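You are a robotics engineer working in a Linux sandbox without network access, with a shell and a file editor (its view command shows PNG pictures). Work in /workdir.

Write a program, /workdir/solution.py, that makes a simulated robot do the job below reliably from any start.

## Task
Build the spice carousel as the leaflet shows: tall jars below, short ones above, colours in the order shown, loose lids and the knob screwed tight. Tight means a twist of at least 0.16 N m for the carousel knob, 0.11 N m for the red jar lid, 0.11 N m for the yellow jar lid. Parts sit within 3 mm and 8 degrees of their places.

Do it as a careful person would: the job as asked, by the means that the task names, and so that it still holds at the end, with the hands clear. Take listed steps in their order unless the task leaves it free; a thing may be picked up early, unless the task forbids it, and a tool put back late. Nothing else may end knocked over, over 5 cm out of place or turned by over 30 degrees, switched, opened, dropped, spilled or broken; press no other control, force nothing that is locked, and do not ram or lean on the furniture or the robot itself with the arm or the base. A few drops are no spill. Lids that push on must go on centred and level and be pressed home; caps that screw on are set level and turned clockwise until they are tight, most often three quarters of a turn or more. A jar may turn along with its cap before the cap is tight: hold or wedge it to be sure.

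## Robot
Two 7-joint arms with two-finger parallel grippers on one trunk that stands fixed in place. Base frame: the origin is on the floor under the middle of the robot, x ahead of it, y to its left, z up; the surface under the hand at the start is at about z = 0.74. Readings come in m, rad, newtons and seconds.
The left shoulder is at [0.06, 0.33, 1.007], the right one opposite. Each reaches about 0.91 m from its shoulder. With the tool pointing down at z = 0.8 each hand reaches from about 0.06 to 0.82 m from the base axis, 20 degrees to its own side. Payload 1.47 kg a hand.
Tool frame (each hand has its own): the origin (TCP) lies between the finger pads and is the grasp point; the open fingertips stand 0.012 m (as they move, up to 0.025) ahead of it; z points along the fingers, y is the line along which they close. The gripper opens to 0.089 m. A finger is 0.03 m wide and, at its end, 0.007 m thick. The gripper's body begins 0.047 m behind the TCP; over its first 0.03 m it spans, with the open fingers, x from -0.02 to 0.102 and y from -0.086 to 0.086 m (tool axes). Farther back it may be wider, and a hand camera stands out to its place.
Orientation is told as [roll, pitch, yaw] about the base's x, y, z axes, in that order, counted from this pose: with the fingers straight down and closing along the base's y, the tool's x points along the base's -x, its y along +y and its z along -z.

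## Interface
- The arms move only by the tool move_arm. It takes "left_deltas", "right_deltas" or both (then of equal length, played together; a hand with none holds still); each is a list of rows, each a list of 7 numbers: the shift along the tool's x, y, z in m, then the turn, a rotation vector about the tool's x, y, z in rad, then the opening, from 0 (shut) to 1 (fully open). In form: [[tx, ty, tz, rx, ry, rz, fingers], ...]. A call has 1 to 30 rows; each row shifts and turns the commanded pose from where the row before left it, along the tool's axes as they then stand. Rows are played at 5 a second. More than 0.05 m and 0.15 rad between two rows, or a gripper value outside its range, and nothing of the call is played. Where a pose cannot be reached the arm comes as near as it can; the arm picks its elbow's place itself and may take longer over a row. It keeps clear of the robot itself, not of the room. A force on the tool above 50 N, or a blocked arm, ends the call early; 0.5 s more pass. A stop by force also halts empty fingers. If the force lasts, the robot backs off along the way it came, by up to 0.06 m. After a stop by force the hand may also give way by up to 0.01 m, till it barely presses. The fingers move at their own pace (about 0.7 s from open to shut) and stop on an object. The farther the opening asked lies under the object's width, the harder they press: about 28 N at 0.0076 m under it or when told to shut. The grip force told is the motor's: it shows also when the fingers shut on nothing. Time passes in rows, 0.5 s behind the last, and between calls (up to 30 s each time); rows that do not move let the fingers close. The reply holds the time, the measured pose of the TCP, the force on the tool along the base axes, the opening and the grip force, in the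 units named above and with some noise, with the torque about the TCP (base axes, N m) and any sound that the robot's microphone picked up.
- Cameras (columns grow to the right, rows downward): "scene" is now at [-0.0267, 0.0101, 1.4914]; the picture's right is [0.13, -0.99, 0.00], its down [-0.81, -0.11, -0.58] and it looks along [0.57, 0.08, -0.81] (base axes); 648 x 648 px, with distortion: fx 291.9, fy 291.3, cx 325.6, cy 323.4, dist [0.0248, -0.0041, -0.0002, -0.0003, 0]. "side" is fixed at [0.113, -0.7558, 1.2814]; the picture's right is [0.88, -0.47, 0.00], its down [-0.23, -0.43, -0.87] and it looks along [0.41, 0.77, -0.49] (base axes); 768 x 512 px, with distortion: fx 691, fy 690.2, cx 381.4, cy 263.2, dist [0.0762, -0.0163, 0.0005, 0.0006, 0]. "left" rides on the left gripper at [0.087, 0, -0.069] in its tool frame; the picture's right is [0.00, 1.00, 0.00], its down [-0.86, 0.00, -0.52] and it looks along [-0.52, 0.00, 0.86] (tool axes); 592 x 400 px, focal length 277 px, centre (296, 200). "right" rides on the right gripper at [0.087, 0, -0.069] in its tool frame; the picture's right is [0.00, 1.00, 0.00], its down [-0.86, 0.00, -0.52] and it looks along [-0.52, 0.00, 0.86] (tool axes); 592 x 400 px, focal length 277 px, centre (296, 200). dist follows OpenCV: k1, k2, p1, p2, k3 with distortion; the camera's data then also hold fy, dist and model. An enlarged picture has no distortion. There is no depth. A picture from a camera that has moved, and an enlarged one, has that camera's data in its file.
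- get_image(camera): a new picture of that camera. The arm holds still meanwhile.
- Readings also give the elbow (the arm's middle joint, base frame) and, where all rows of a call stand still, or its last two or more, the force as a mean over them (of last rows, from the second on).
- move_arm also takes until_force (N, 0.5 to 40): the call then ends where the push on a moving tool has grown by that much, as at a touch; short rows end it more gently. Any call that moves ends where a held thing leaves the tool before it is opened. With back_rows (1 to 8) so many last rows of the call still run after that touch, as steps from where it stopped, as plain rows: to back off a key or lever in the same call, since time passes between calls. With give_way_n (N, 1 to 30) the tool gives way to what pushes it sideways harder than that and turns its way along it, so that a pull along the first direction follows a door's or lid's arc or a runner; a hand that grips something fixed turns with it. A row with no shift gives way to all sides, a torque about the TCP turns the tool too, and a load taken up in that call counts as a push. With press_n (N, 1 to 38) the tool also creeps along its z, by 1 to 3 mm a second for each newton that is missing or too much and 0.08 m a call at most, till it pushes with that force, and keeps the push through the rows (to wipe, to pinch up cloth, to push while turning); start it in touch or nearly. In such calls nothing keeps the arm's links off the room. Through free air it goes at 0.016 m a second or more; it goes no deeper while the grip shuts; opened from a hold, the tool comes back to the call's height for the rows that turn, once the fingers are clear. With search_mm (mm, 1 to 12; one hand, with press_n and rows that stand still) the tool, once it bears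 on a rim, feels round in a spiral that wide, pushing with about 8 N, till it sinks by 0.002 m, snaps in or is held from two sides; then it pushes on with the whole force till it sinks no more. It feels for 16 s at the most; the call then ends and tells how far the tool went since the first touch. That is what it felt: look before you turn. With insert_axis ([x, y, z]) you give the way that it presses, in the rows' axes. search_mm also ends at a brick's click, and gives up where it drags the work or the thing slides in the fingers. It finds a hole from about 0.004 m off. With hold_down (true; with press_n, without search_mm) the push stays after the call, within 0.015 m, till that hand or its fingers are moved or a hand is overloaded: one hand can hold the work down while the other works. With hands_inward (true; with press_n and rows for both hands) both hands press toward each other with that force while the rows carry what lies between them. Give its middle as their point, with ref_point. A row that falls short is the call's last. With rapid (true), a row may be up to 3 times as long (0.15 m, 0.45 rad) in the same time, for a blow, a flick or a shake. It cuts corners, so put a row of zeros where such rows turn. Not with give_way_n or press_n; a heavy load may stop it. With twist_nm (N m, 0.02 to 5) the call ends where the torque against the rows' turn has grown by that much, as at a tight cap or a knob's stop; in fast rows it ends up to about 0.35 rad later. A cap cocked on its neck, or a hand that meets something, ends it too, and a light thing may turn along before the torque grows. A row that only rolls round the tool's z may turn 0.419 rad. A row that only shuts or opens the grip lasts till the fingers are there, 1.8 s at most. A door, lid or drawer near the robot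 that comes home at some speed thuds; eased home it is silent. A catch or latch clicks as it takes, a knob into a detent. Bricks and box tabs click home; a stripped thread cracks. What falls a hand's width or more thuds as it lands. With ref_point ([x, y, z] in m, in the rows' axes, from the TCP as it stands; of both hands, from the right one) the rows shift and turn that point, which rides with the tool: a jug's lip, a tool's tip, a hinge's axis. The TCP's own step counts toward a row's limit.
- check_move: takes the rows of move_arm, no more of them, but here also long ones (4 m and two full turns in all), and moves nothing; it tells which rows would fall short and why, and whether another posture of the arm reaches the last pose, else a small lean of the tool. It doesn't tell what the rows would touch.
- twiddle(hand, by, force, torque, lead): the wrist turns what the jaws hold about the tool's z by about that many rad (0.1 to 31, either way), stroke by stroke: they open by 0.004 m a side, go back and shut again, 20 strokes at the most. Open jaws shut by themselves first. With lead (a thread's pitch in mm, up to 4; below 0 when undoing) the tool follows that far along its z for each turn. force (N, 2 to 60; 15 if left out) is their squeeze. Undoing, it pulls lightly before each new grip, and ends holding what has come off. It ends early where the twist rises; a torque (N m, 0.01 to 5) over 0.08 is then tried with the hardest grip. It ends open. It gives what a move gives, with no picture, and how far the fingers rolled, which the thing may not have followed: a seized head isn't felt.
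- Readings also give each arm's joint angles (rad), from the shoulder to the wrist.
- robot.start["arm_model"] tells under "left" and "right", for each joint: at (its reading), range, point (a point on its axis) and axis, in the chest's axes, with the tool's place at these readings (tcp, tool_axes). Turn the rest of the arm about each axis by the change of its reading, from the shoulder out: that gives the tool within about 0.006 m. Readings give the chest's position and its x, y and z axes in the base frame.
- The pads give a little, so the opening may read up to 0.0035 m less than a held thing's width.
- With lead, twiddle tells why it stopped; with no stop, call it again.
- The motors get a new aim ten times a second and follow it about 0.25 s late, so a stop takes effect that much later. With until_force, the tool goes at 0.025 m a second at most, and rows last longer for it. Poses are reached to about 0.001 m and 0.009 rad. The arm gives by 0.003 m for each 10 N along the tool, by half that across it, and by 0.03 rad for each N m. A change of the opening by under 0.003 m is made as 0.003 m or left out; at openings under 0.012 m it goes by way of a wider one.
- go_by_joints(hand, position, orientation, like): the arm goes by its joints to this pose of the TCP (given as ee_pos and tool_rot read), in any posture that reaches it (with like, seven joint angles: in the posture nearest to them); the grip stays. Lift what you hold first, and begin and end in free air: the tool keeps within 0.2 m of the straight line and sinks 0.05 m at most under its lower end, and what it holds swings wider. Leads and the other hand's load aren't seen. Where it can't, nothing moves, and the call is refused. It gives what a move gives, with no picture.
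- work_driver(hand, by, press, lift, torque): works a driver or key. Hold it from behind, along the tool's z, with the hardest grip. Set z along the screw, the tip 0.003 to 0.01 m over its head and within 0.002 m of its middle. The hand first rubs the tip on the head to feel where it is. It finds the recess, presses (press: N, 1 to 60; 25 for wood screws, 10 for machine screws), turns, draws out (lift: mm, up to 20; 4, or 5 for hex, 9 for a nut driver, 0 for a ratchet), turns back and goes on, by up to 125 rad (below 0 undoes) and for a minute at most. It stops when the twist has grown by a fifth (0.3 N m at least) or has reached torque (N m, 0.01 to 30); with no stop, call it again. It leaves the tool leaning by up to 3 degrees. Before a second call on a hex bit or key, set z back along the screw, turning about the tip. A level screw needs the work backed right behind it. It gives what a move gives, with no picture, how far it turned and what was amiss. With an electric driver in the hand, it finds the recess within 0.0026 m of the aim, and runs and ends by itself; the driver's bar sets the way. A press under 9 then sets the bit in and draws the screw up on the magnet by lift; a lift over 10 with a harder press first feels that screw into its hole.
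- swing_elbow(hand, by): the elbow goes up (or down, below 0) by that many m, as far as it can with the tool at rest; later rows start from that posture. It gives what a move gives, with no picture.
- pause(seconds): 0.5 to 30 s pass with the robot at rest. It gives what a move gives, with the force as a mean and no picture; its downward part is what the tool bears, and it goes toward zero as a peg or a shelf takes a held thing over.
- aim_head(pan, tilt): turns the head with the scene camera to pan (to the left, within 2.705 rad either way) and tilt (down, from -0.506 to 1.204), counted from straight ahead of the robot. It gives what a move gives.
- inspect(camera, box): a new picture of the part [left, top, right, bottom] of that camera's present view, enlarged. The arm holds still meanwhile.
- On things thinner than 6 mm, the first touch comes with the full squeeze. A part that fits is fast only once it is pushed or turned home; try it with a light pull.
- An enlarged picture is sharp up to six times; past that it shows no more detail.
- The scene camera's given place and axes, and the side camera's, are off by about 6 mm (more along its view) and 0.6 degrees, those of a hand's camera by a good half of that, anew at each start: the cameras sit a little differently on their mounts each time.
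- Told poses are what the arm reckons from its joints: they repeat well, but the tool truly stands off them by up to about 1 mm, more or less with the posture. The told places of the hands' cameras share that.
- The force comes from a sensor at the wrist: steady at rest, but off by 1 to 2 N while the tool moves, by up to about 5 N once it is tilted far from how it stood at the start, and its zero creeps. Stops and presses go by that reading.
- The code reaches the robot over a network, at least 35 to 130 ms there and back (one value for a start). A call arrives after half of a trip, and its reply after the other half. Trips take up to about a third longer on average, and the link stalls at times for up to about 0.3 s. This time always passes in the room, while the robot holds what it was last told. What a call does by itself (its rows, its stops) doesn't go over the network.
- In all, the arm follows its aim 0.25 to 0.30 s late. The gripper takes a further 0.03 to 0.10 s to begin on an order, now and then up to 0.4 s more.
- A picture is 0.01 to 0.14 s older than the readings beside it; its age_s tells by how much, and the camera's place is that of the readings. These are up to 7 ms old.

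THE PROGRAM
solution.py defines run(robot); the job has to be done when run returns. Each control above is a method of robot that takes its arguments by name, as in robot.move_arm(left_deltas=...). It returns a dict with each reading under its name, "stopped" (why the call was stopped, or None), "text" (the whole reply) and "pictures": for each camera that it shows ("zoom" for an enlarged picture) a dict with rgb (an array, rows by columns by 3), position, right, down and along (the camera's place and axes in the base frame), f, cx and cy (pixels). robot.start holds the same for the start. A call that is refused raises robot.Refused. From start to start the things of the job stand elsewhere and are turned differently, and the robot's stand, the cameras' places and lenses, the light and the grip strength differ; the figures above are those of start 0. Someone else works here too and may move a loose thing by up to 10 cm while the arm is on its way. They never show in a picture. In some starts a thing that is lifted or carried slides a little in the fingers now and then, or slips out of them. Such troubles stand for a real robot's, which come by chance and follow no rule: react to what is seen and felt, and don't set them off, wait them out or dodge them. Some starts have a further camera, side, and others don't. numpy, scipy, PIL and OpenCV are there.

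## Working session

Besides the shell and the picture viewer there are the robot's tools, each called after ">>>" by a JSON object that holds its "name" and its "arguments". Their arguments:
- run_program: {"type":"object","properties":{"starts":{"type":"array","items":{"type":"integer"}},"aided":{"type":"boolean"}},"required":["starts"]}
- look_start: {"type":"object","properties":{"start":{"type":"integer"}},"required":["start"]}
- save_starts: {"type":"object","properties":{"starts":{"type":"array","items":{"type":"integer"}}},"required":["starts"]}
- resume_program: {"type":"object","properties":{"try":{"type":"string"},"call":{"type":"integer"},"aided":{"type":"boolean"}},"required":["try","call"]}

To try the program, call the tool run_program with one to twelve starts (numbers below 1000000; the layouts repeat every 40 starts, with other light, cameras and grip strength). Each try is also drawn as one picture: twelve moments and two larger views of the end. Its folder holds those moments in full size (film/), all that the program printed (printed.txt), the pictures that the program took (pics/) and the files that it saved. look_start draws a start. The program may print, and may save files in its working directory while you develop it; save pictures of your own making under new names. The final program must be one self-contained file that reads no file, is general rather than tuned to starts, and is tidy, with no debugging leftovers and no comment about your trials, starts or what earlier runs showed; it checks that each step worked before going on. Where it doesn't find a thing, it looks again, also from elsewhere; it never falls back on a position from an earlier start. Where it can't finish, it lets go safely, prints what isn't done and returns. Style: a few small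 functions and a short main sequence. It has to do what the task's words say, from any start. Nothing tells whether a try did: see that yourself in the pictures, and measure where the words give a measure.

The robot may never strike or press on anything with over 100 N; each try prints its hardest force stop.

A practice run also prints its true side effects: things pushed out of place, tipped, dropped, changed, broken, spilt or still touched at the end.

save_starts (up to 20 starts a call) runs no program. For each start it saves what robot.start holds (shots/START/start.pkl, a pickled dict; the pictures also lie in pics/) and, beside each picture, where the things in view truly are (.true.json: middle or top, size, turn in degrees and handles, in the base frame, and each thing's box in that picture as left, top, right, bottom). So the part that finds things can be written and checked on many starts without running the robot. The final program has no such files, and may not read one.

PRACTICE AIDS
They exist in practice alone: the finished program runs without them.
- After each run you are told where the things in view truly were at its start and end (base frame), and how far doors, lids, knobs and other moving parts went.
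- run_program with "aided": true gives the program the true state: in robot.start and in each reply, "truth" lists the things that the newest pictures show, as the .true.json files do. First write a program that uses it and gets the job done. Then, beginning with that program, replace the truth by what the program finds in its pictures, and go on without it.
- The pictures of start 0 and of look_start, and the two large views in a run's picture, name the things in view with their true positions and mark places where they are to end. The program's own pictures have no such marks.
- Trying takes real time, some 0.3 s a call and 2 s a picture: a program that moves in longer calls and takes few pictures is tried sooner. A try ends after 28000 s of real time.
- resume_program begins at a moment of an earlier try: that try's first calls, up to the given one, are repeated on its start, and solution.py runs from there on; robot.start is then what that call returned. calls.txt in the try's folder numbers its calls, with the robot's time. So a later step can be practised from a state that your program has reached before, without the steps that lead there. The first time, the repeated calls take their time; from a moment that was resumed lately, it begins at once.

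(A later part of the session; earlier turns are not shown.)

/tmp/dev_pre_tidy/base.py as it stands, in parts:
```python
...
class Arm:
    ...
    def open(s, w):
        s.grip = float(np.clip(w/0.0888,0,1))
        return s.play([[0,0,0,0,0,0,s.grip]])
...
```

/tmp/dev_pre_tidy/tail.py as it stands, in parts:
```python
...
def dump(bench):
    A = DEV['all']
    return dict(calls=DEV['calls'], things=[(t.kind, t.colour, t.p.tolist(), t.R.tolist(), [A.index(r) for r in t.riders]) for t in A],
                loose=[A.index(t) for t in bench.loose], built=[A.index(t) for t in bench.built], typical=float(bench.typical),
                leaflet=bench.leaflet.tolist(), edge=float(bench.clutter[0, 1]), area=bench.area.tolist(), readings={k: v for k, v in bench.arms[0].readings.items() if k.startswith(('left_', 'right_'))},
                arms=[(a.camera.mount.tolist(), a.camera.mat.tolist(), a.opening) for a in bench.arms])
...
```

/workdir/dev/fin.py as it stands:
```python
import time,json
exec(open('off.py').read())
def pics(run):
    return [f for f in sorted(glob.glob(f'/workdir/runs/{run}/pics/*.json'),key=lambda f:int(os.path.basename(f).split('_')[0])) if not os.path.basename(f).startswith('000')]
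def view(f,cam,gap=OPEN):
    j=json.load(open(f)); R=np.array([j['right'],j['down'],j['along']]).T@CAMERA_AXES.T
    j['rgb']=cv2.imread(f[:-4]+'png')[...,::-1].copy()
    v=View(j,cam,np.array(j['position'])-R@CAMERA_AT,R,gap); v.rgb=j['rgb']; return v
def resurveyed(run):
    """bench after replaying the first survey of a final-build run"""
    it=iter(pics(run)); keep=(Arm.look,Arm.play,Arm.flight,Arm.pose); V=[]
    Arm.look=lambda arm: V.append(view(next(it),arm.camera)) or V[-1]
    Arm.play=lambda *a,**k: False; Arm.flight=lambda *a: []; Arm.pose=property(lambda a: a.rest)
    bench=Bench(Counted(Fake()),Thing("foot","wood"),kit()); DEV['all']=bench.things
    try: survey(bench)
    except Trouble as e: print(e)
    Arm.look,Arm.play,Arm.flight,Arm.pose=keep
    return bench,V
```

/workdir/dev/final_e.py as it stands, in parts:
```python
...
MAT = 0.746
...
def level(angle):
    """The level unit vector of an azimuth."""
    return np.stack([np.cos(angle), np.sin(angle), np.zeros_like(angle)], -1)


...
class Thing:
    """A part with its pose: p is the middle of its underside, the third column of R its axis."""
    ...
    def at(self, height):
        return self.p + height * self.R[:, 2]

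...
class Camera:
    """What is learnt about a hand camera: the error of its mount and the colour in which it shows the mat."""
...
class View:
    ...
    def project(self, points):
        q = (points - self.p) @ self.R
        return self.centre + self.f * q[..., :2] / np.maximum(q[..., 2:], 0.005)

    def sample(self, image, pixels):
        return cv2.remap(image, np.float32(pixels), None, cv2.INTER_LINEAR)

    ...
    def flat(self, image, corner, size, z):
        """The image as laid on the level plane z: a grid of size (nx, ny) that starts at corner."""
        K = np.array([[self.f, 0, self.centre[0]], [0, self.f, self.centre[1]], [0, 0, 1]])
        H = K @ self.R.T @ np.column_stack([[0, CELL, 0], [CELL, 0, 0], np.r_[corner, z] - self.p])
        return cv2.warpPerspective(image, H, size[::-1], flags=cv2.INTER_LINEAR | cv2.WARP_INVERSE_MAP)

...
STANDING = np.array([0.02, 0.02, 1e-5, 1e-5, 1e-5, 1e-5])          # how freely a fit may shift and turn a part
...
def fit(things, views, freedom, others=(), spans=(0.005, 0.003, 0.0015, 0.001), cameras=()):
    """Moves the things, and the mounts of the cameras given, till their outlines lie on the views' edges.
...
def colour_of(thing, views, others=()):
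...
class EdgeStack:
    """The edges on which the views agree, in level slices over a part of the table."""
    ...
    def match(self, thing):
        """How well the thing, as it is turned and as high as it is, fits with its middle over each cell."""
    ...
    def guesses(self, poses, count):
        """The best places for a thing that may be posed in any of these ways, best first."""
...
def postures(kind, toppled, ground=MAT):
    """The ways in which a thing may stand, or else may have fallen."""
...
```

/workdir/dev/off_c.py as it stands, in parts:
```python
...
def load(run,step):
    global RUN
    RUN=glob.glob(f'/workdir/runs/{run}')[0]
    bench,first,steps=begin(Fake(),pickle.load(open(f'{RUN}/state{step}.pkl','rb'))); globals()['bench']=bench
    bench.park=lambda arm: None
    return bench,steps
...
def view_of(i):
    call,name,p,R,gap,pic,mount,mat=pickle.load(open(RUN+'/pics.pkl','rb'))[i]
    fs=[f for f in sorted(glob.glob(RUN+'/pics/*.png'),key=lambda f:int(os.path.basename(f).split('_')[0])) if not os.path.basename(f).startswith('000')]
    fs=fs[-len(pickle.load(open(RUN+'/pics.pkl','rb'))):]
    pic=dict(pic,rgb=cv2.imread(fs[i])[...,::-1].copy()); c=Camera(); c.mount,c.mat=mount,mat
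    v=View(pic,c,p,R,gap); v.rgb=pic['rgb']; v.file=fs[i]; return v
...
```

View /workdir/a.png

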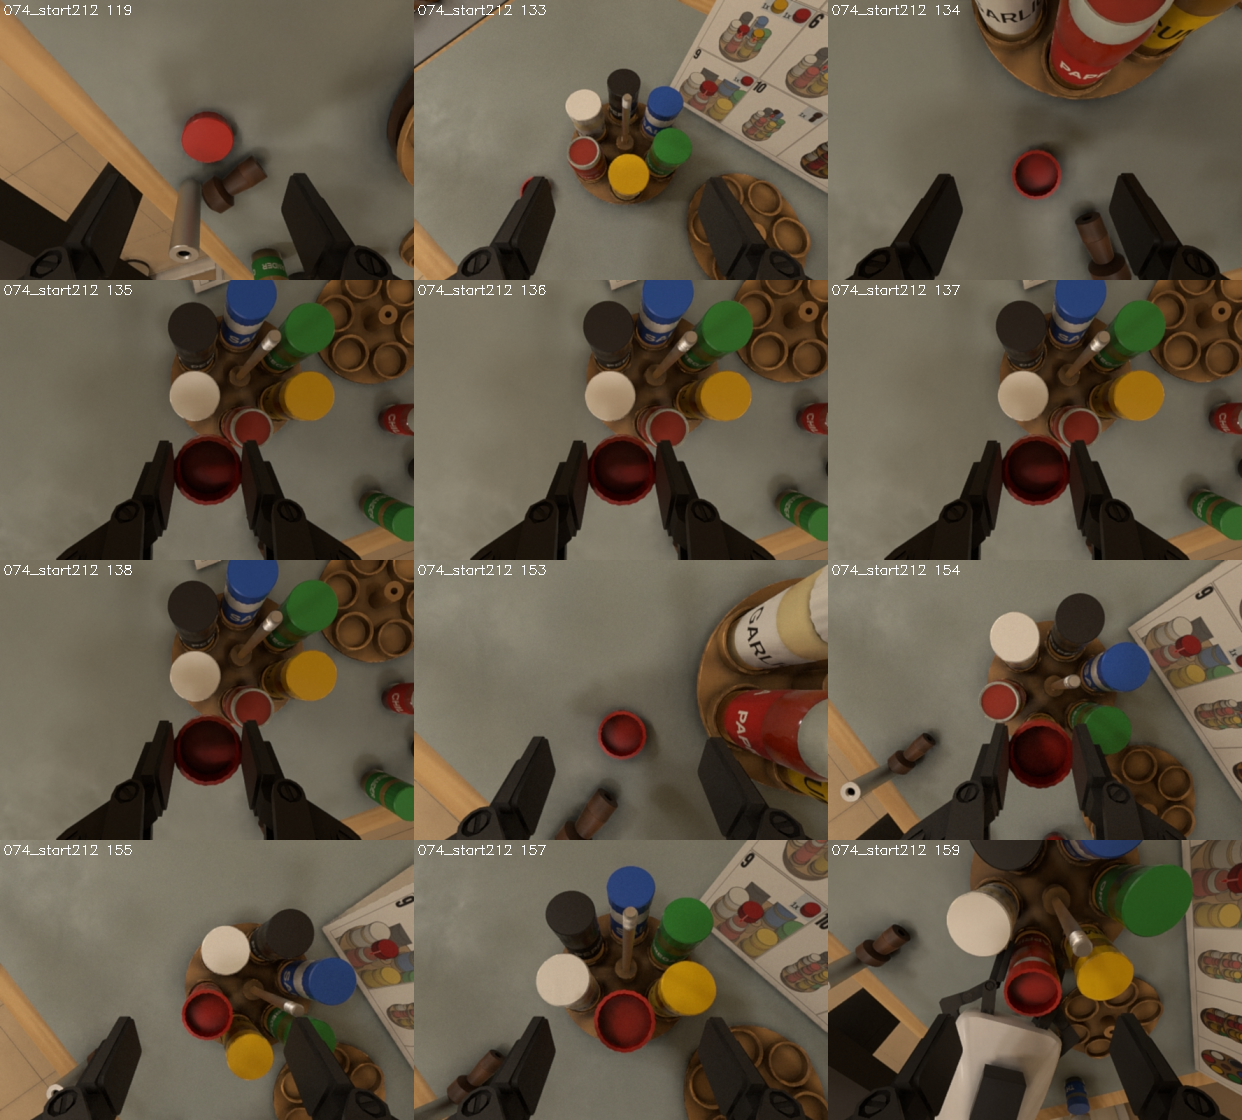

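```bash
cd /workdir/dev; cat > ends.py <<'E'
import sys,glob,cv2,numpy as np,os
ims=[]
for d in sorted(glob.glob(f'/workdir/runs/{sys.argv[1]}_start*')):
    f=sorted(glob.glob(d+'/pics/*.png'),key=lambda f:int(os.path.basename(f).split('_')[0]))[-1]
    im=cv2.resize(cv2.imread(f)[0:330,130:462],(310,308),interpolation=cv2.INTER_AREA); cv2.putText(im,d[-3:],(3,14),0,.5,(255,255,255)); ims.append(im)
while len(ims)%4: ims.append(ims[0]*0)
cv2.imwrite('/workdir/a.png',np.vstack([np.hstack(ims[i:i+4]) for i in range(0,len(ims),4)]))
E
python3 ends.py 074; sed -n 260,424p p2.py
```

```text
def end_holds(length, depth):
    """The pads meet the two ends of a lying thing."""
    return [Hold(np.array([0, -end * length / 2, tip_reach(length) - depth]), rot([-end * np.pi / 2, 0, 0]), length)
            for end in (1, -1)]


def leaning_holds(heights, width, depth, x=0.0):
    """The pads meet the sides of a lying thing, with the hand leaning out over its top or over its bottom."""
    return [pinch(height, np.sign(lean) * (abs(lean) + slant), width, depth, -x * np.sign(lean))
            for lean in (0.95, -0.45) for height, slant in zip(heights, (-np.pi / 2, np.pi / 2))]


def jar_holds(height, lid=0.0):
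    return ([pinch(height - 0.016, tilt, 0.042, 0.008, 0.007) for tilt in (0.35, 0.55, 0.15, 0.75)]
            + [pinch(height - 0.016, tilt, 0.042, 0.008) for tilt in (-0.75, -1.0, 1.0)]
            + [pinch(0.55 * height, tilt, 0.042, 0.007) for tilt in (0.8, -0.8, 1.57, -1.57)]
            + leaning_holds((height - 0.02, 0.012), 0.042, 0.006) + end_holds(height + lid, 0.006)
            + leaning_holds((height - 0.02, 0.006), 0.042, 0.002, 0.004))


HOLDS = {
    "ring": [pinch(0.0047, 0.66, 0.040, 0.003, -0.012), pinch(0.004, 0.0, 0.040, 0.0025)],
    "tray": [pinch(0.020, 0.66, 0.025, 0.003, -0.012), pinch(0.021, 1.0, 0.025, 0.003, -0.012)],
    "sleeve": [pinch(0.060, tilt, 0.0224, 0.003, -0.012) for tilt in (0.66, 0.9)]
    + [pinch(0.06, 0.0, 0.0224, 0.008), pinch(0.055, 0.8, 0.0224, 0.0), pinch(0.035, 1.57, 0.0224, 0.006)]
    + leaning_holds((0.06, 0.01), 0.0224, 0.004, 0.008) + end_holds(0.07, 0.0),
    "lid": [pinch(0.0105, tilt, 0.043, 0.004, x / 1000)
            for tilt, x in ((0.0, 0), (0.15, 0), (0.3, -3), (0.5, -6), (-0.25, 3), (-0.45, 6), (0.98, -9))],
    "knob": [pinch(0.0475, tilt, 0.033, 0.007) for tilt in (0.78, 0.55, 0.3, 1.47, -1.47)]
    + end_holds(0.06, 0.004) + [pinch(0.0475, -0.62, 0.033, 0.005, -0.004), pinch(0.008, 2.4, 0.024, 0.004, -0.008)],
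    "tall": jar_holds(0.082, 0.002), "open tall": jar_holds(0.082),
    "short": jar_holds(0.052, 0.002), "open short": jar_holds(0.052),
}
STEADYING = {"tall": [pinch(0.034, tilt, 0.042, 0.007) for tilt in (-0.9, -1.0)],
             "short": [pinch(0.029, -1.57, 0.042, 0.006)]}
SPINS = np.arange(24) * np.pi / 12
ROOM_NEEDED = np.array([1.5, 1.5, 3, 3, 4, 4, 8, 6, 4, 2, 10]) / 1000     # by each box of the hand
ROOM_IN_FLIGHT = np.maximum(2 * ROOM_NEEDED, 0.014)
SLIDE = 0.032                                                             # under a load, which may slide in the fingers


def room(pose, gap, points, needed=ROOM_NEEDED):
    """How far each point is from the hand, in multiples of the room that is needed there (3 at most)."""
    q, boxes = (points - pose[0]) @ pose[1], hand_boxes(gap)
    q[:, 1] = abs(q[:, 1])
    near = (abs(q[:, 0] - 0.02) < 0.115) & (q[:, 1] < 0.105) & (q[:, 2] < 0.04)
    d = np.maximum(boxes[:, None, 0::2] - q[near], q[near] - boxes[:, None, 1::2])
    result = np.full(len(points), 3.0)
    result[near] = np.minimum((np.linalg.norm(np.maximum(d, 0), axis=2) / needed[:, None]).min(0), 3)
    return result


def hand_skin(pose, gap):
    """Points along the edges of the hand's boxes."""
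    corners = box_corners(hand_boxes(gap))
    edges = [corners[:, i] * t + corners[:, i | bit] * (1 - t)
             for bit in (1, 2, 4) for i in range(8) if not i & bit for t in np.linspace(0, 1, 7)]
    return pose[0] + np.vstack(edges) @ pose[1].T


class Obstacles:
    """Points on all that a hand may run into, each with its owner if that could be moved away."""

    def __init__(self, fixed, loose):
        self.loose = list(loose)
        pieces = [fixed] + [t.skin for t in self.loose]
        self.points, self.owners = np.vstack(pieces), np.repeat(np.arange(len(pieces)) - 1, [len(p) for p in pieces])

    def wrist_room(self, arm, pose):
        wrist = arm.wrist(pose)
        return (cdist([wrist], self.points)[0] - 0.055) / 0.01 if wrist[2] < 1.0 else np.array(3.0)

    def judge(self, arm, poses, gap, ground=MAT):
        """The cost of coming to the first pose by way of the others (infinite if it can't be) and what is in the way."""
        strain = arm.strain(poses[0])
        rooms, corners = np.full(len(self.points), 3.0), box_corners(hand_boxes(gap))
        for pose in poses:
            heights = (pose[0][2] + corners @ pose[1][2]).min(1).reshape(2, -1) - ground
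            too_low = heights[:, :2].min() < 0 or heights[:, 2:].min() < 0.007 or arm.wrist(pose)[2] < ground + 0.07
            if strain == np.inf or too_low:
                return np.inf, []
            rooms = np.minimum(rooms, np.minimum(room(pose, gap, self.points), self.wrist_room(arm, pose)))
        owners = np.unique(self.owners[rooms < 1])
        if -1 in owners:
            return np.inf, []
        blockers, least = [self.loose[i] for i in owners], rooms[~np.isin(self.owners, owners)].min()
        return strain + 0.3 * (3 - least) + sum(5 if t.kind == "tray" else 1.5 for t in blockers), blockers

    def passable(self, poses, gap, arm):
        """Whether the hand and what it carries pass all with room to spare."""
        for pose in poses:
            if room(pose, gap, self.points, ROOM_IN_FLIGHT).min() < 1 or self.wrist_room(arm, pose).min() < 1:
                return False
            if arm.load:
                skin = arm.hold.carried(arm.load, pose).skin
                centre = (skin.min(0) + skin.max(0))[:2] / 2
                radius = np.linalg.norm(skin[:, :2] - centre, axis=1).max() + 0.015
                under = np.linalg.norm(self.points[:, :2] - centre, axis=1) < radius
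                if skin[:, 2].min() < self.points[under, 2].max(initial=MAT - SLIDE + 0.015) + SLIDE:
                    return False
        return True


class Seat:
    """Where a thing is to go: offset from a base part, in that part's axes, and by depth below the mouth of the fit.

    A thing that stops less than slack above it counts as seated."""

    def __init__(self, base, offset=(0, 0, 0), depth=0.009, slack=0.006, holds=None):
        self.base, self.offset, self.holds = base, np.array(offset, float), holds
        self.depth, self.entry, self.slack = depth, depth + 0.007, min(slack, depth - 0.003)

    def ghost(self, thing):
        return thing.moved(self.base.p + self.base.R @ self.offset, self.base.R)


Stance = namedtuple("Stance", "cost pose blockers")
Way = namedtuple("Way", "cost key arm hold take put")
Crew = namedtuple("Crew", "cost key turn turner hold start sweep holder steady blockers")


def stances(arm, hold, thing, gap, obstacles, spins=SPINS, rise=0.09):
    """The best ways for the hand to stand round a thing."""
    found, ground = [], min(MAT, thing.skin[:, 2].min()) - 0.0002
    for spin in spins:
        pose = hold.tool(thing, spin)
        if pose[1][2, 2] < -0.4 and abs(pose[1][2, 1]) < 0.3 and arm.slack(raised(pose, rise)) > 0.004:
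            cost, blockers = obstacles.judge(arm, [raised(pose, h) for h in (0, 0.025, 0.05, 0.075, 0.1)], gap, ground)
            found += [Stance(cost + 2 * abs(pose[1][2, 1]), pose, blockers)] * int(cost < np.inf)
    return sorted(found, key=lambda s: s.cost)[:3]


def best_stroke(costs, steps):
    """Of the costs at all SPINS, the run of one of these lengths that is best: its cost, upper end and sweep."""
    options = [(np.max([np.roll(costs, k) for k in range(n + 1)], 0) + 0.8 / n, n) for n in steps]
    worst, n = min(options, key=lambda option: option[0].min())
    return worst.min(), worst.argmin(), n * SPINS[1]


def crews(arms, tray, jar, lid, obstacles, tried):
    """Ways for one hand to steady a jar in its pocket while the other turns the lid, the tray being turned first."""
    outward, found = bearing(jar.p - tray.p), []
    neighbours = np.vstack([t.skin for t in tray.riders if t is not jar])
    rod = np.r_[tray.p[:2], 0] + np.arange(0.85, 0.92, 0.004)[:, None] * UP
    for grip, off, hold in product(STEADYING[jar.kind], (0, -0.2, 0.2), HOLDS["lid"][:4]):
        steady = grip.tool(jar, outward + off - bearing(jar.R[:, 0]))
        poses, other_hand = [hold.tool(lid, spin) for spin in SPINS], hand_skin(steady, 0.042)
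        rooms = np.array([min(room(pose, 0.048, other_hand, np.maximum(ROOM_NEEDED * 0.8, 0.004)).min(),
                              room(pose, 0.048, rod, ROOM_NEEDED + 0.004).min()) for pose in poses])
        crowding = np.where(rooms < 1, np.inf, 1 / np.maximum(rooms, 1)) + 0.3 * (3 - room(steady, 0.05, neighbours).min())
        for side, (turner, holder) in product(np.arange(-5, 6) * np.pi / 12, (arms, arms[::-1])):
            turn = wrap(np.pi + side - outward)
            turned, held = [swung(pose, tray.p, turn) for pose in poses], swung(steady, tray.p, turn)
            strains = [c if c == np.inf else c + turner.strain(raised(pose, 0.02)) for c, pose in zip(crowding, turned)]
            cost, k, sweep = best_stroke(np.array(strains), (1, 2, 3, 4))
            if cost < np.inf:
                more, blockers = obstacles.judge(holder, [backed_off(held, d) for d in (0, 0.02, 0.04, 0.07, 0.11)], 0.06)
                askew = abs(wrap(holder.roll(held) - np.pi)) * abs(held[1][2, 0])
                ends = turned[k], turned[k - round(sweep / SPINS[1])]
                apart = min(cdist(holder.bones(held), turner.bones(end)).min() for end in ends)
                cost += more + askew ** 2 + 30 * max(0.15 - apart, 0) + tried[key := (jar.kind, turner, side)]
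                found.append(Crew(cost, key, turn, turner, hold, turned[k], sweep, holder, held, blockers))
    return sorted((crew for crew in found if crew.cost < np.inf), key=lambda crew: crew.cost)
```

View /workdir/a.png

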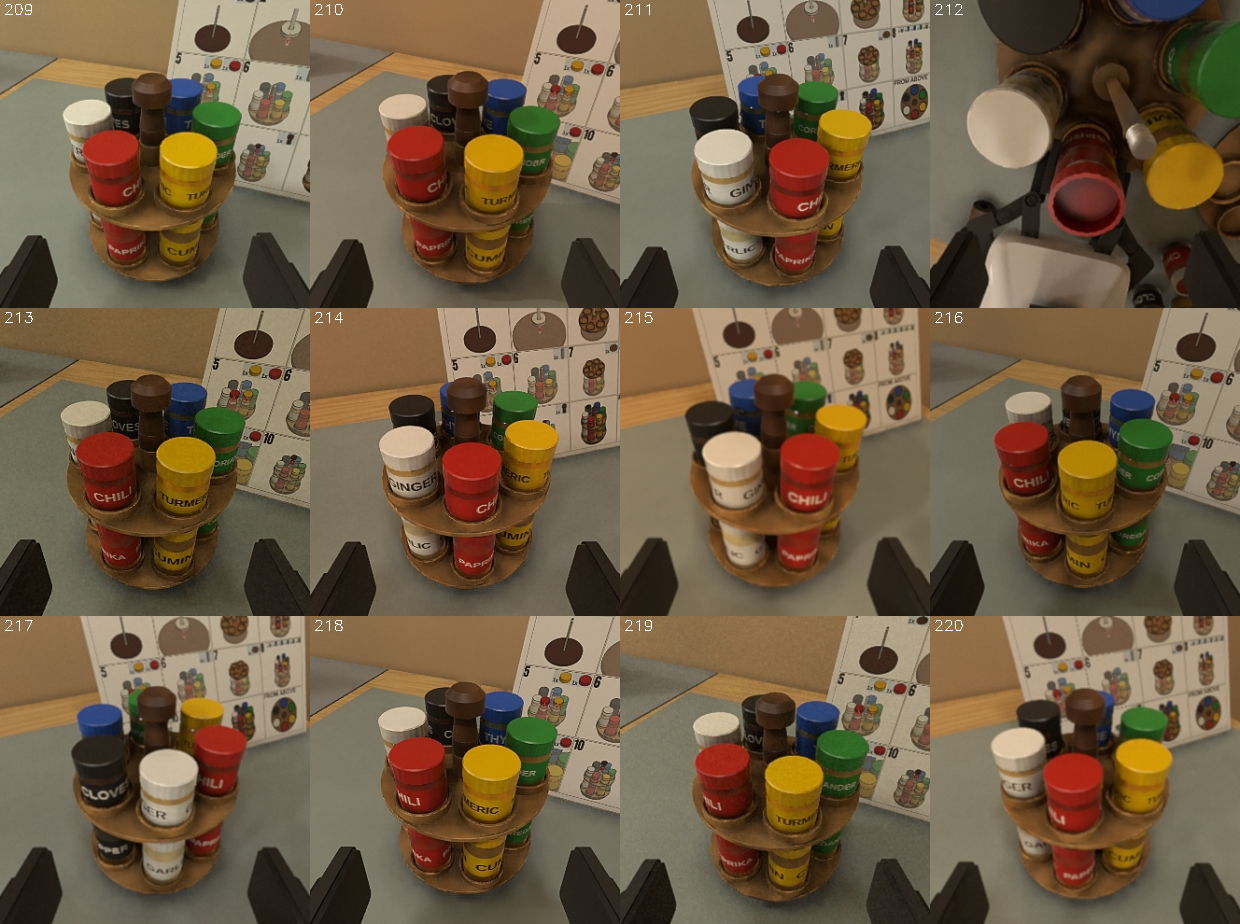

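```bash
cd /workdir/dev; mkdir -p keep_e; cp p?.py keep_e/
sed -n 166,303p p1.py; cat tail.py; cat x_drop.py; ls -d /workdir/runs/*/pics.pkl | wc -l
```

```text
def tip_reach(gap):
    """How far the fingertips stand ahead of the TCP at this opening."""
    return np.sqrt(0.0547 ** 2 - (gap / 2 - 0.0094) ** 2) - 0.030


def hand_boxes(gap):
    """The +y half of the hand as boxes (x0, x1, y0, y1, z0, z1) in the tool frame, fingers first."""
    h, t = gap / 2, tip_reach(gap)
    return np.array([
        [-0.015, 0.015, h, h + 0.007, t - 0.038, t], [-0.009, 0.009, h, h + 0.013, t - 0.038, t - 0.008],
        [-0.014, 0.014, h - 0.002, h + 0.019, -0.047, t - 0.038], [-0.007, 0.007, h, h + 0.033, -0.047, -0.028],
        [-0.007, 0.007, 0, 0.055 + 0.35 * gap, -0.07, -0.038], [-0.025, 0.029, 0, 0.051, -0.085, -0.047],
        [-0.037, 0.037, 0, 0.052, -0.22, -0.085], [-0.056, 0, 0, 0.017, -0.119, -0.082],
        [0.075, 0.112, 0, 0.013, -0.096, -0.062], [0.035, 0.08, 0, 0.007, -0.125, -0.086],
        [-0.06, 0.06, 0, 0.06, -0.3, -0.2]])


def box_corners(boxes):
    """The corners of the boxes and of their mirror images."""
    corners = np.stack([boxes[:, [i, j, k]] for i in (0, 1) for j in (2, 3) for k in (4, 5)], 1)
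    return np.vstack([corners, corners * [1, -1, 1]])


# ---------------------------------------------------------------- seeing

CAMERA_AT = np.array([0.0867, 0.0, -0.0688])
CAMERA_AXES = rot([0, -0.5435, 0]) @ rot([0, 0, np.pi / 2])


class Camera:
    """What is learnt about a hand camera: the error of its mount and the colour in which it shows the mat."""

    def __init__(self):
        self.mount = np.zeros(6)
        self.mat = np.ones(3)


class View:
    """One picture of a hand camera."""

    def __init__(self, picture, camera, tool_p, tool_R, gap):
        self.camera, self.tool_p, self.tool_R, self.gap = camera, tool_p, tool_R, gap
        self.f, self.centre = picture["f"], np.array([picture["cx"], picture["cy"]]) - 0.5
        self.image = cv2.GaussianBlur(np.float32(picture["rgb"]), (0, 0), 0.7) + 5
        self.update()

    def update(self):
        """Places the camera by what is known of its mount, and masks the fingers."""
        self.p = self.tool_p + self.tool_R @ (CAMERA_AT + CAMERA_AXES @ self.camera.mount[:3])
        self.R = self.tool_R @ CAMERA_AXES @ rot(self.camera.mount[3:])
        self.clear = np.pad(np.ones(np.array(self.image.shape[:2]) - 6, np.float32), 3)
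        for corners in box_corners(hand_boxes(self.gap)[:6] + [-0.001, 0.001] * 3):
            pixels = self.project(self.tool_p + corners @ self.tool_R.T)
            cv2.fillConvexPoly(self.clear, cv2.convexHull(np.int32(pixels)), 0)

    def project(self, points):
        q = (points - self.p) @ self.R
        return self.centre + self.f * q[..., :2] / np.maximum(q[..., 2:], 0.005)

    def sample(self, image, pixels):
        return cv2.remap(image, np.float32(pixels), None, cv2.INTER_LINEAR)

    def shows(self, points):
        return self.sample(self.clear, self.project(points)[None])[0] > 0.99 if len(points) else np.zeros(0, bool)

    def flat(self, image, corner, size, z):
        """The image as laid on the level plane z: a grid of size (nx, ny) that starts at corner."""
        K = np.array([[self.f, 0, self.centre[0]], [0, self.f, self.centre[1]], [0, 0, 1]])
        H = K @ self.R.T @ np.column_stack([[0, CELL, 0], [CELL, 0, 0], np.r_[corner, z] - self.p])
        return cv2.warpPerspective(image, H, size[::-1], flags=cv2.INTER_LINEAR | cv2.WARP_INVERSE_MAP)

    def edges(self, thing, others, span):
        """Looks up to span across the thing's outline for edges: points, normals, edge pixels, weights."""
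        points, tangents = thing.outline(self.p, others)
        shown = self.shows(points)
        if shown.sum() < 8:
            return None
        points, u = points[shown], self.project(points[shown])
        normals = unit(self.project(points + 1e-4 * tangents[shown]) - u)[:, ::-1] * [1, -1]
        span = max(span * self.f / np.linalg.norm(thing.middle - self.p), 1.5)
        offsets = np.arange(-np.ceil(span) - 1, np.ceil(span) + 1.1, 0.5)
        lines = u[:, None] + offsets[:, None] * normals[:, None]
        along = normals[:, None, ::-1] * [1, -1]
        colours = sum(self.sample(self.image, lines + k * along) for k in (-1, 0, 1)) / 3
        slope = np.linalg.norm(colours[:, 2:] - colours[:, :-2], axis=2)
        a, b, c, offsets = slope[:, :-2], slope[:, 1:-1], slope[:, 2:], offsets[2:-2]
        peaks = np.where((b >= a) & (b > c) & (self.sample(self.clear, lines[:, 2:-2]) > 0.99), b, 0)
        best = np.arange(len(u)), np.argmax(np.sqrt(peaks) * np.exp(-0.7 * (offsets / span) ** 2), 1)
        shift = offsets[best[1]] + 0.25 * (a - c)[best] / np.minimum((a - 2 * b + c)[best], -1e-6)
        contrast = peaks[best] / (colours[:, 2:-2][best].mean(1) + 15)
        return points, normals, u + np.clip(shift, -span, span)[:, None] * normals, np.minimum(contrast / 0.12, 1) ** 2


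STANDING = np.array([0.02, 0.02, 1e-5, 1e-5, 1e-5, 1e-5])          # how freely a fit may shift and turn a part
FREE = np.array([0.01, 0.01, 0.01, 0.2, 0.2, 1e-5])
MOUNT = np.array([0.004, 0.004, 0.004, 0.01, 0.01, 0.01])


def fit(things, views, freedom, others=(), spans=(0.005, 0.003, 0.0015, 0.001), cameras=()):
    """Moves the things, and the mounts of the cameras given, till their outlines lie on the views' edges.

    Returns for each thing the share of its visible outline that is borne out."""
    sigma = np.concatenate([freedom + (t.kind == "tray") * np.r_[0, 0, 0, 0, 0, 0.3] for t in things]
                           + [MOUNT] * len(cameras))
    total = np.concatenate([np.zeros(6 * len(things))] + [c.mount for c in cameras])
    for span in spans:
        found = [(i, v, (e[0] - t.p) @ t.R, *e[1:]) for i, t in enumerate(things) for v in views
                 if (e := v.edges(t, others, span))]
        for _ in range(3):
            A, b = np.diag(sigma ** -2.0), -total / sigma ** 2
            hits, counts = np.zeros(len(things)), np.full(len(things), 10.0)
            for i, view, local, normals, pixels, weights in found:
                t, R = things[i], view.R
                q = (t.p + local @ t.R.T - view.p) @ R
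                error = ((view.centre + view.f * q[:, :2] / q[:, 2:] - pixels) * normals).sum(1)
                g = view.f / q[:, 2:] * np.c_[normals, -(normals * q[:, :2]).sum(1) / q[:, 2]]
                J, index = np.c_[g @ R.T, np.cross(local, g @ R.T @ t.R)], np.arange(6) + 6 * i
                if view.camera in cameras:
                    J = np.c_[J, -g, np.cross(g, q)]
                    index = np.r_[index, np.arange(6) + 6 * (len(things) + cameras.index(view.camera))]
                pixel = q[:, 2] / view.f
                w = weights / (1 + (error / np.maximum(span / 3 / pixel, 0.4)) ** 2)
                A[np.ix_(index, index)] += J.T @ (J * w[:, None])
                b[index] -= J.T @ (w * error)
                hits[i] += np.sqrt(weights) @ (abs(error) < np.maximum(0.0007 / pixel, 0.8))
                counts[i] += len(error)
            step = np.linalg.solve(A, b)
            total += step
            for t, d in zip(things, step.reshape(-1, 6)):
                t.place(t.p + d[:3], t.R @ rot(d[3:]))
            for camera, mount in zip(cameras, total.reshape(-1, 6)[len(things):]):
                camera.mount = mount.copy()
            for view in views if cameras else ():
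                view.update()
    return hits / counts

import pickle, time, base64, zlib
np.set_printoptions(suppress=True, linewidth=200, precision=4)
RESUME = None
STOP_AT = 99
DEV = dict(calls=0, pics=[], t0=time.time(), all=None)
def log(*a):
    print(f"[{DEV['calls']}/{len(DEV['pics']) - 1}]", *[np.round(x, 1) if isinstance(x, np.ndarray) and x.size == 3 and abs(x).max() > 1.6 else x for x in a], flush=True)
def note(arm, reply, swing=None):
    if swing is not None and (abs(arm['joint angles'] - arm.posture(swing)).max() > 0.9 or np.linalg.norm(arm.pose[0] - swing[0]) > 0.004): log('   swung', arm.name, arm['joint angles'].round(1), np.round(arm.posture(swing), 1), ((arm.pose[0] - swing[0]) * 1000).round())
    extra = [l[:200] for l in reply['text'].split('\n') if not l.startswith(('clock', 'left_', 'right_', 'chest', 'head pan', 'left joints', 'right joints', 'stopped'))]
    extra = [l for l in extra if l.strip() and 'until_force' not in l and 'twist' not in l and 'stops so far' not in l]
    open('joints.txt', 'a').write(f"{DEV['calls']} " + ' '.join(f'{x:.3f}' for n in ('left', 'right') for k in ('joint angles', 'ee_pos', 'tool_rot', 'elbow') for x in reply[f'{n}_{k}']) + f" {arm.name == 'right':d} {int(any('other arm' in l for l in extra))}\n")
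    extra = [l[l.find('(row'):] if 'out of reach' in l else l for l in extra]
    if extra: print('   !', DEV['calls'], arm.name, extra)
def keep(arm, view, picture):
    DEV['pics'].append((DEV['calls'], arm.name, view.tool_p, view.tool_R, view.gap, {k: picture[k] for k in ('f', 'cx', 'cy')}, arm.camera.mount.copy(), arm.camera.mat.copy()))
    pickle.dump(DEV['pics'], open('pics.pkl', 'wb'))
class Counted:
    def __init__(self, robot): self.r = robot; self.start = robot.start; self.Refused = robot.Refused
    def __getattr__(self, name):
        def call(**kw):
            DEV['calls'] += 1
            return getattr(self.r, name)(**kw)
        return call
def dump(bench):
    A = DEV['all']
    return dict(calls=DEV['calls'], things=[(t.kind, t.colour, t.p.tolist(), t.R.tolist(), [A.index(r) for r in t.riders]) for t in A],
                loose=[A.index(t) for t in bench.loose], built=[A.index(t) for t in bench.built], typical=float(bench.typical),
                leaflet=bench.leaflet.tolist(), edge=float(bench.clutter[0, 1]), area=bench.area.tolist(), readings={k: v for k, v in bench.arms[0].readings.items() if k.startswith(('left_', 'right_'))},
                arms=[(a.camera.mount.tolist(), a.camera.mat.tolist(), a.opening) for a in bench.arms])
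def restore(bench, S):
    A = DEV['all']
    for t, (kind, colour, p, R, riders) in zip(A, S['things']):
        t.kind, t.p, t.R, t.riders = kind, np.array(p), np.array(R), [A[i] for i in riders]
    bench.loose, bench.built, bench.typical = [A[i] for i in S['loose']], [A[i] for i in S['built']], S['typical']
    bench.placed = {t for t in bench.built if t.is_jar}
    bench.leaflet, bench.area = np.array(S['leaflet']), np.float32(S['area'])
    bench.clutter = np.mgrid[0.3:0.9:0.012, 0:0.25:0.012, 0:1].reshape(3, -1).T + [0, S['edge'], MAT + 0.04]
    bench.arms[0].readings.update(S['readings']); DEV['calls'] = S['calls']
    for a, (m, c, o) in zip(bench.arms, S['arms']): a.camera.mount, a.camera.mat, a.opening = np.array(m), np.array(c), o
def begin(robot, S):
    bench = Bench(Counted(robot), Thing("foot", "wood"), kit()); DEV['all'] = bench.things
    if S: restore(bench, S['first'])
    else: survey(bench)
    first, steps = dump(bench), leaflet_steps(bench)
    if S: restore(bench, S)
    return bench, first, steps
def run(robot):
    import io, contextlib, traceback, sys
    class Tee:
        def __init__(s, o): s.o, s.t = o, []
        def write(s, x): s.t.append(x); open('log.txt', 'a').write(x)
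        def flush(s): pass
    sys.stdout = tee = Tee(sys.stdout)
    i, end = -1, 'DONE'
    try:
        bench, first, steps = begin(robot, RESUME)
        for i, (name, *step) in enumerate(steps):
            if RESUME and i < RESUME['step'] or i >= STOP_AT: continue
            print(f"== {i} {name} call {DEV['calls']} clock {bench.arms[0].readings.get('clock')} real {time.time() - DEV['t0']:.0f}")
            pickle.dump(dict(dump(bench), step=i, first=first), open(f'state{i}.pkl', 'wb'))
            if not attempt(bench, *step):
                end = f'FAILED {i} {name}'; break
        withdraw(bench)
        pickle.dump(dict(dump(bench), step=99, first=first), open('state99.pkl', 'wb'))
    except Exception:
        traceback.print_exc(file=sys.stdout); end = f'CRASH {i}'
    text = ''.join(tee.t); sys.stdout = tee.o
    end += f" troubles {text.count('Trouble:')} resurveys {text.count('resurvey')}"; print(end); open('log.txt', 'a').write(end + '\n')
if FORCE_TRAY: HOLDS["tray"] = HOLDS["tray"][1:]
RNG = np.random.default_rng()
_travel = Bench.travel
DROPS = Counter()
def travel(self, arm, end, within=0.002):
    near = np.linalg.norm((end[0] - self.foot.p)[:2]) < 0.12
    if arm.load and arm.load.kind != "tray" and near and np.linalg.norm((end[0] - arm.pose[0])[:2]) > 0.03 and not DROPS[arm.load] and arm.load.is_jar and RNG.random() < P_DROP:
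        DROPS[arm.load] += 1
        stops = self.route(arm, arm.pose, end)
        path = through([arm.pose, stops[0], *stops])
        arm.play(path[:int(len(path) * RNG.uniform(0.4, 0.95)) + 1])
        held = arm.hold.carried(arm.load, arm.pose)
        log("DROP", arm.load, "r", round(float(np.linalg.norm((held.p - self.foot.p)[:2])), 3), "h", round(float(held.skin[:, 2].min() - MAT), 3))
        arm.fingers(arm.gap + 0.008); arm.fingers(0.0)
        raise Trouble("dropped on purpose")
    return _travel(self, arm, end, within)
Bench.travel = travel
177
```

```bash
cd /workdir/dev; cat > h1.py <<'E'
exec(open('fin.py').read())
def log(*a): pass
bench,V=resurveyed('074_start212')
pickle.dump(([(a.camera.mount,a.camera.mat) for a in bench.arms],bench.typical),open('cam212.pkl','wb'))
print([(str(t),t.p) for t in bench.things if t.kind=='lid'])
fs=pics('074_start212'); print([(i,os.path.basename(fs[i])) for i in (119,134,153,155,157)])
views=[view(fs[i],bench.arms['right' in fs[i]].camera) for i in range(120,132)]
st=EdgeStack(views)
for g in st.guesses(postures('lid',False),12):
    if colour_of(g,views)=='red': print(g.p,fit([g],views,STANDING),g.p)
E
python3 h1.py
```

```text
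[('yellow lid', array([0.4671, 0.0686, 0.746 ])), ('red lid', array([ 0.4722, -0.2642,  0.7432])), ('red lid', array([0.4851, 0.2104, 0.746 ]))]
[(119, '722_left.json'), (134, '779_left.json'), (153, '872_right.json'), (155, '895_right.json'), (157, '910_right.json')]
[0.5625 0.2    0.746 ] [0.5791] [0.5616 0.2012 0.746 ]
[ 0.4725 -0.265   0.746 ] [0.6905] [ 0.4718 -0.2639  0.746 ]
[ 0.5625 -0.07    0.746 ] [0.4681] [ 0.5632 -0.0701  0.746 ]
```

```bash
cd /workdir/dev; cat > h2.py <<'E'
exec(open('fin.py').read())
def log(*a): pass
RS=np.arange(2,24,1.0)
def profile(lid,v):
    out=[]
    for r in RS:
        P=lid.at(0.0138)+r/1000*level(np.arange(36)*np.pi/18)
        out.append(v.sample(v.image,v.project(P)[None])[0].mean(1))
    return np.array(out)
def crop(lid,v):
    im=v.flat(v.rgb,lid.p[:2]-0.03,(24,24),lid.at(0.0138)[2]); u=v.project(lid.at(0.0138)); s=0.032*v.f/np.linalg.norm(lid.p-v.p)
    M=np.array([[s/40,0,u[0]-s],[0,s/40,u[1]-s]]); return cv2.warpAffine(v.rgb[...,::-1].copy(),M,(80,80),flags=cv2.WARP_INVERSE_MAP|cv2.INTER_LINEAR)
data=[]
cams,typ=pickle.load(open('cam212.pkl','rb')); fs=pics('074_start212')
for i in (134,153):
    c=Camera(); c.mount,c.mat=cams['right' in fs[i]]; v=view(fs[i],c); lid=Thing('lid','red',np.array([0.5616,0.2012,MAT])); s=fit([lid],[v],STANDING)[0]
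    data.append(('212',i,True,lid.p,lid.colour,fs[i],v.tool_p,v.tool_R,v.gap,c.mount,crop(lid,v),profile(lid,v))); print(i,s/typ,np.linalg.norm(v.p-lid.p))
for run in sorted(os.path.basename(os.path.dirname(f)) for f in glob.glob('/workdir/runs/0[456]*/pics.pkl')):
    D=f'/workdir/runs/{run}'
    if not os.path.exists(D+'/state0.pkl') or not os.path.exists(D+'/log.txt'): continue
    import re
    RUN=D; lines=open(D+'/log.txt').read().split('\n'); PK=pickle.load(open(D+'/pics.pkl','rb'))
    for l in lines:
        m=re.match(r'\[(\d+)/(\d+)\] take (\w+) lid \[(.*?)\]',l)
        if not m: continue
        i=int(m[2])+1; mid=np.array(m[4].split(),float)
        if abs(mid[2]-MAT-0.007)>0.001 or i>=len(PK): continue
        v=view_of(i); lid=Thing('lid',m[3],np.r_[mid[:2],MAT])
        if np.linalg.norm(v.p-lid.p)>0.2: continue
        if fit([lid],[v],STANDING)[0]<0.45: continue
        data.append((run,i,False,lid.p,lid.colour,v.file,v.tool_p,v.tool_R,v.gap,v.camera.mount,crop(lid,v),profile(lid,v)))
pickle.dump(data,open('lids.pkl','wb')); print(len(data))
ims=[d[-2] for d in data][:165]
while len(ims)%15: ims.append(ims[0]*0)
cv2.imwrite('/workdir/a.png',np.vstack([np.hstack(ims[i:i+15]) for i in range(0,len(ims),15)]))
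for d in data[:5]: print(np.median(d[-1],1).round())
E
time python3 h2.py
```

```text
134 0.990167665069496 0.1841291873428393
153 0.852004735059799 0.1850729387641446
294
[63. 62. 61. 59. 58. 56. 55. 54. 52. 49. 44. 41. 36. 33. 29. 26. 39. 59. 70. 74. 76. 76.]
[60. 59. 58. 57. 57. 56. 54. 53. 51. 47. 43. 40. 37. 32. 30. 32. 44. 61. 69. 69. 66. 69.]
[100. 100. 100. 101. 101. 102. 103. 104. 104. 104. 105. 105. 105. 106. 106. 105. 105. 106. 108.  98.  76.  71.]
[103. 103. 103. 102. 101. 101. 101. 100. 100. 100. 100.  99.  99.  98.  98.  97.  97.  97. 100.  92.  99.  99.]
[104. 104. 104. 104. 105. 105. 104. 105. 105. 106. 105. 105. 106. 105. 106. 106. 105. 106. 103.  97. 108. 109.]
real	0m5.998s
user	0m5.896s
sys	0m0.228s
```

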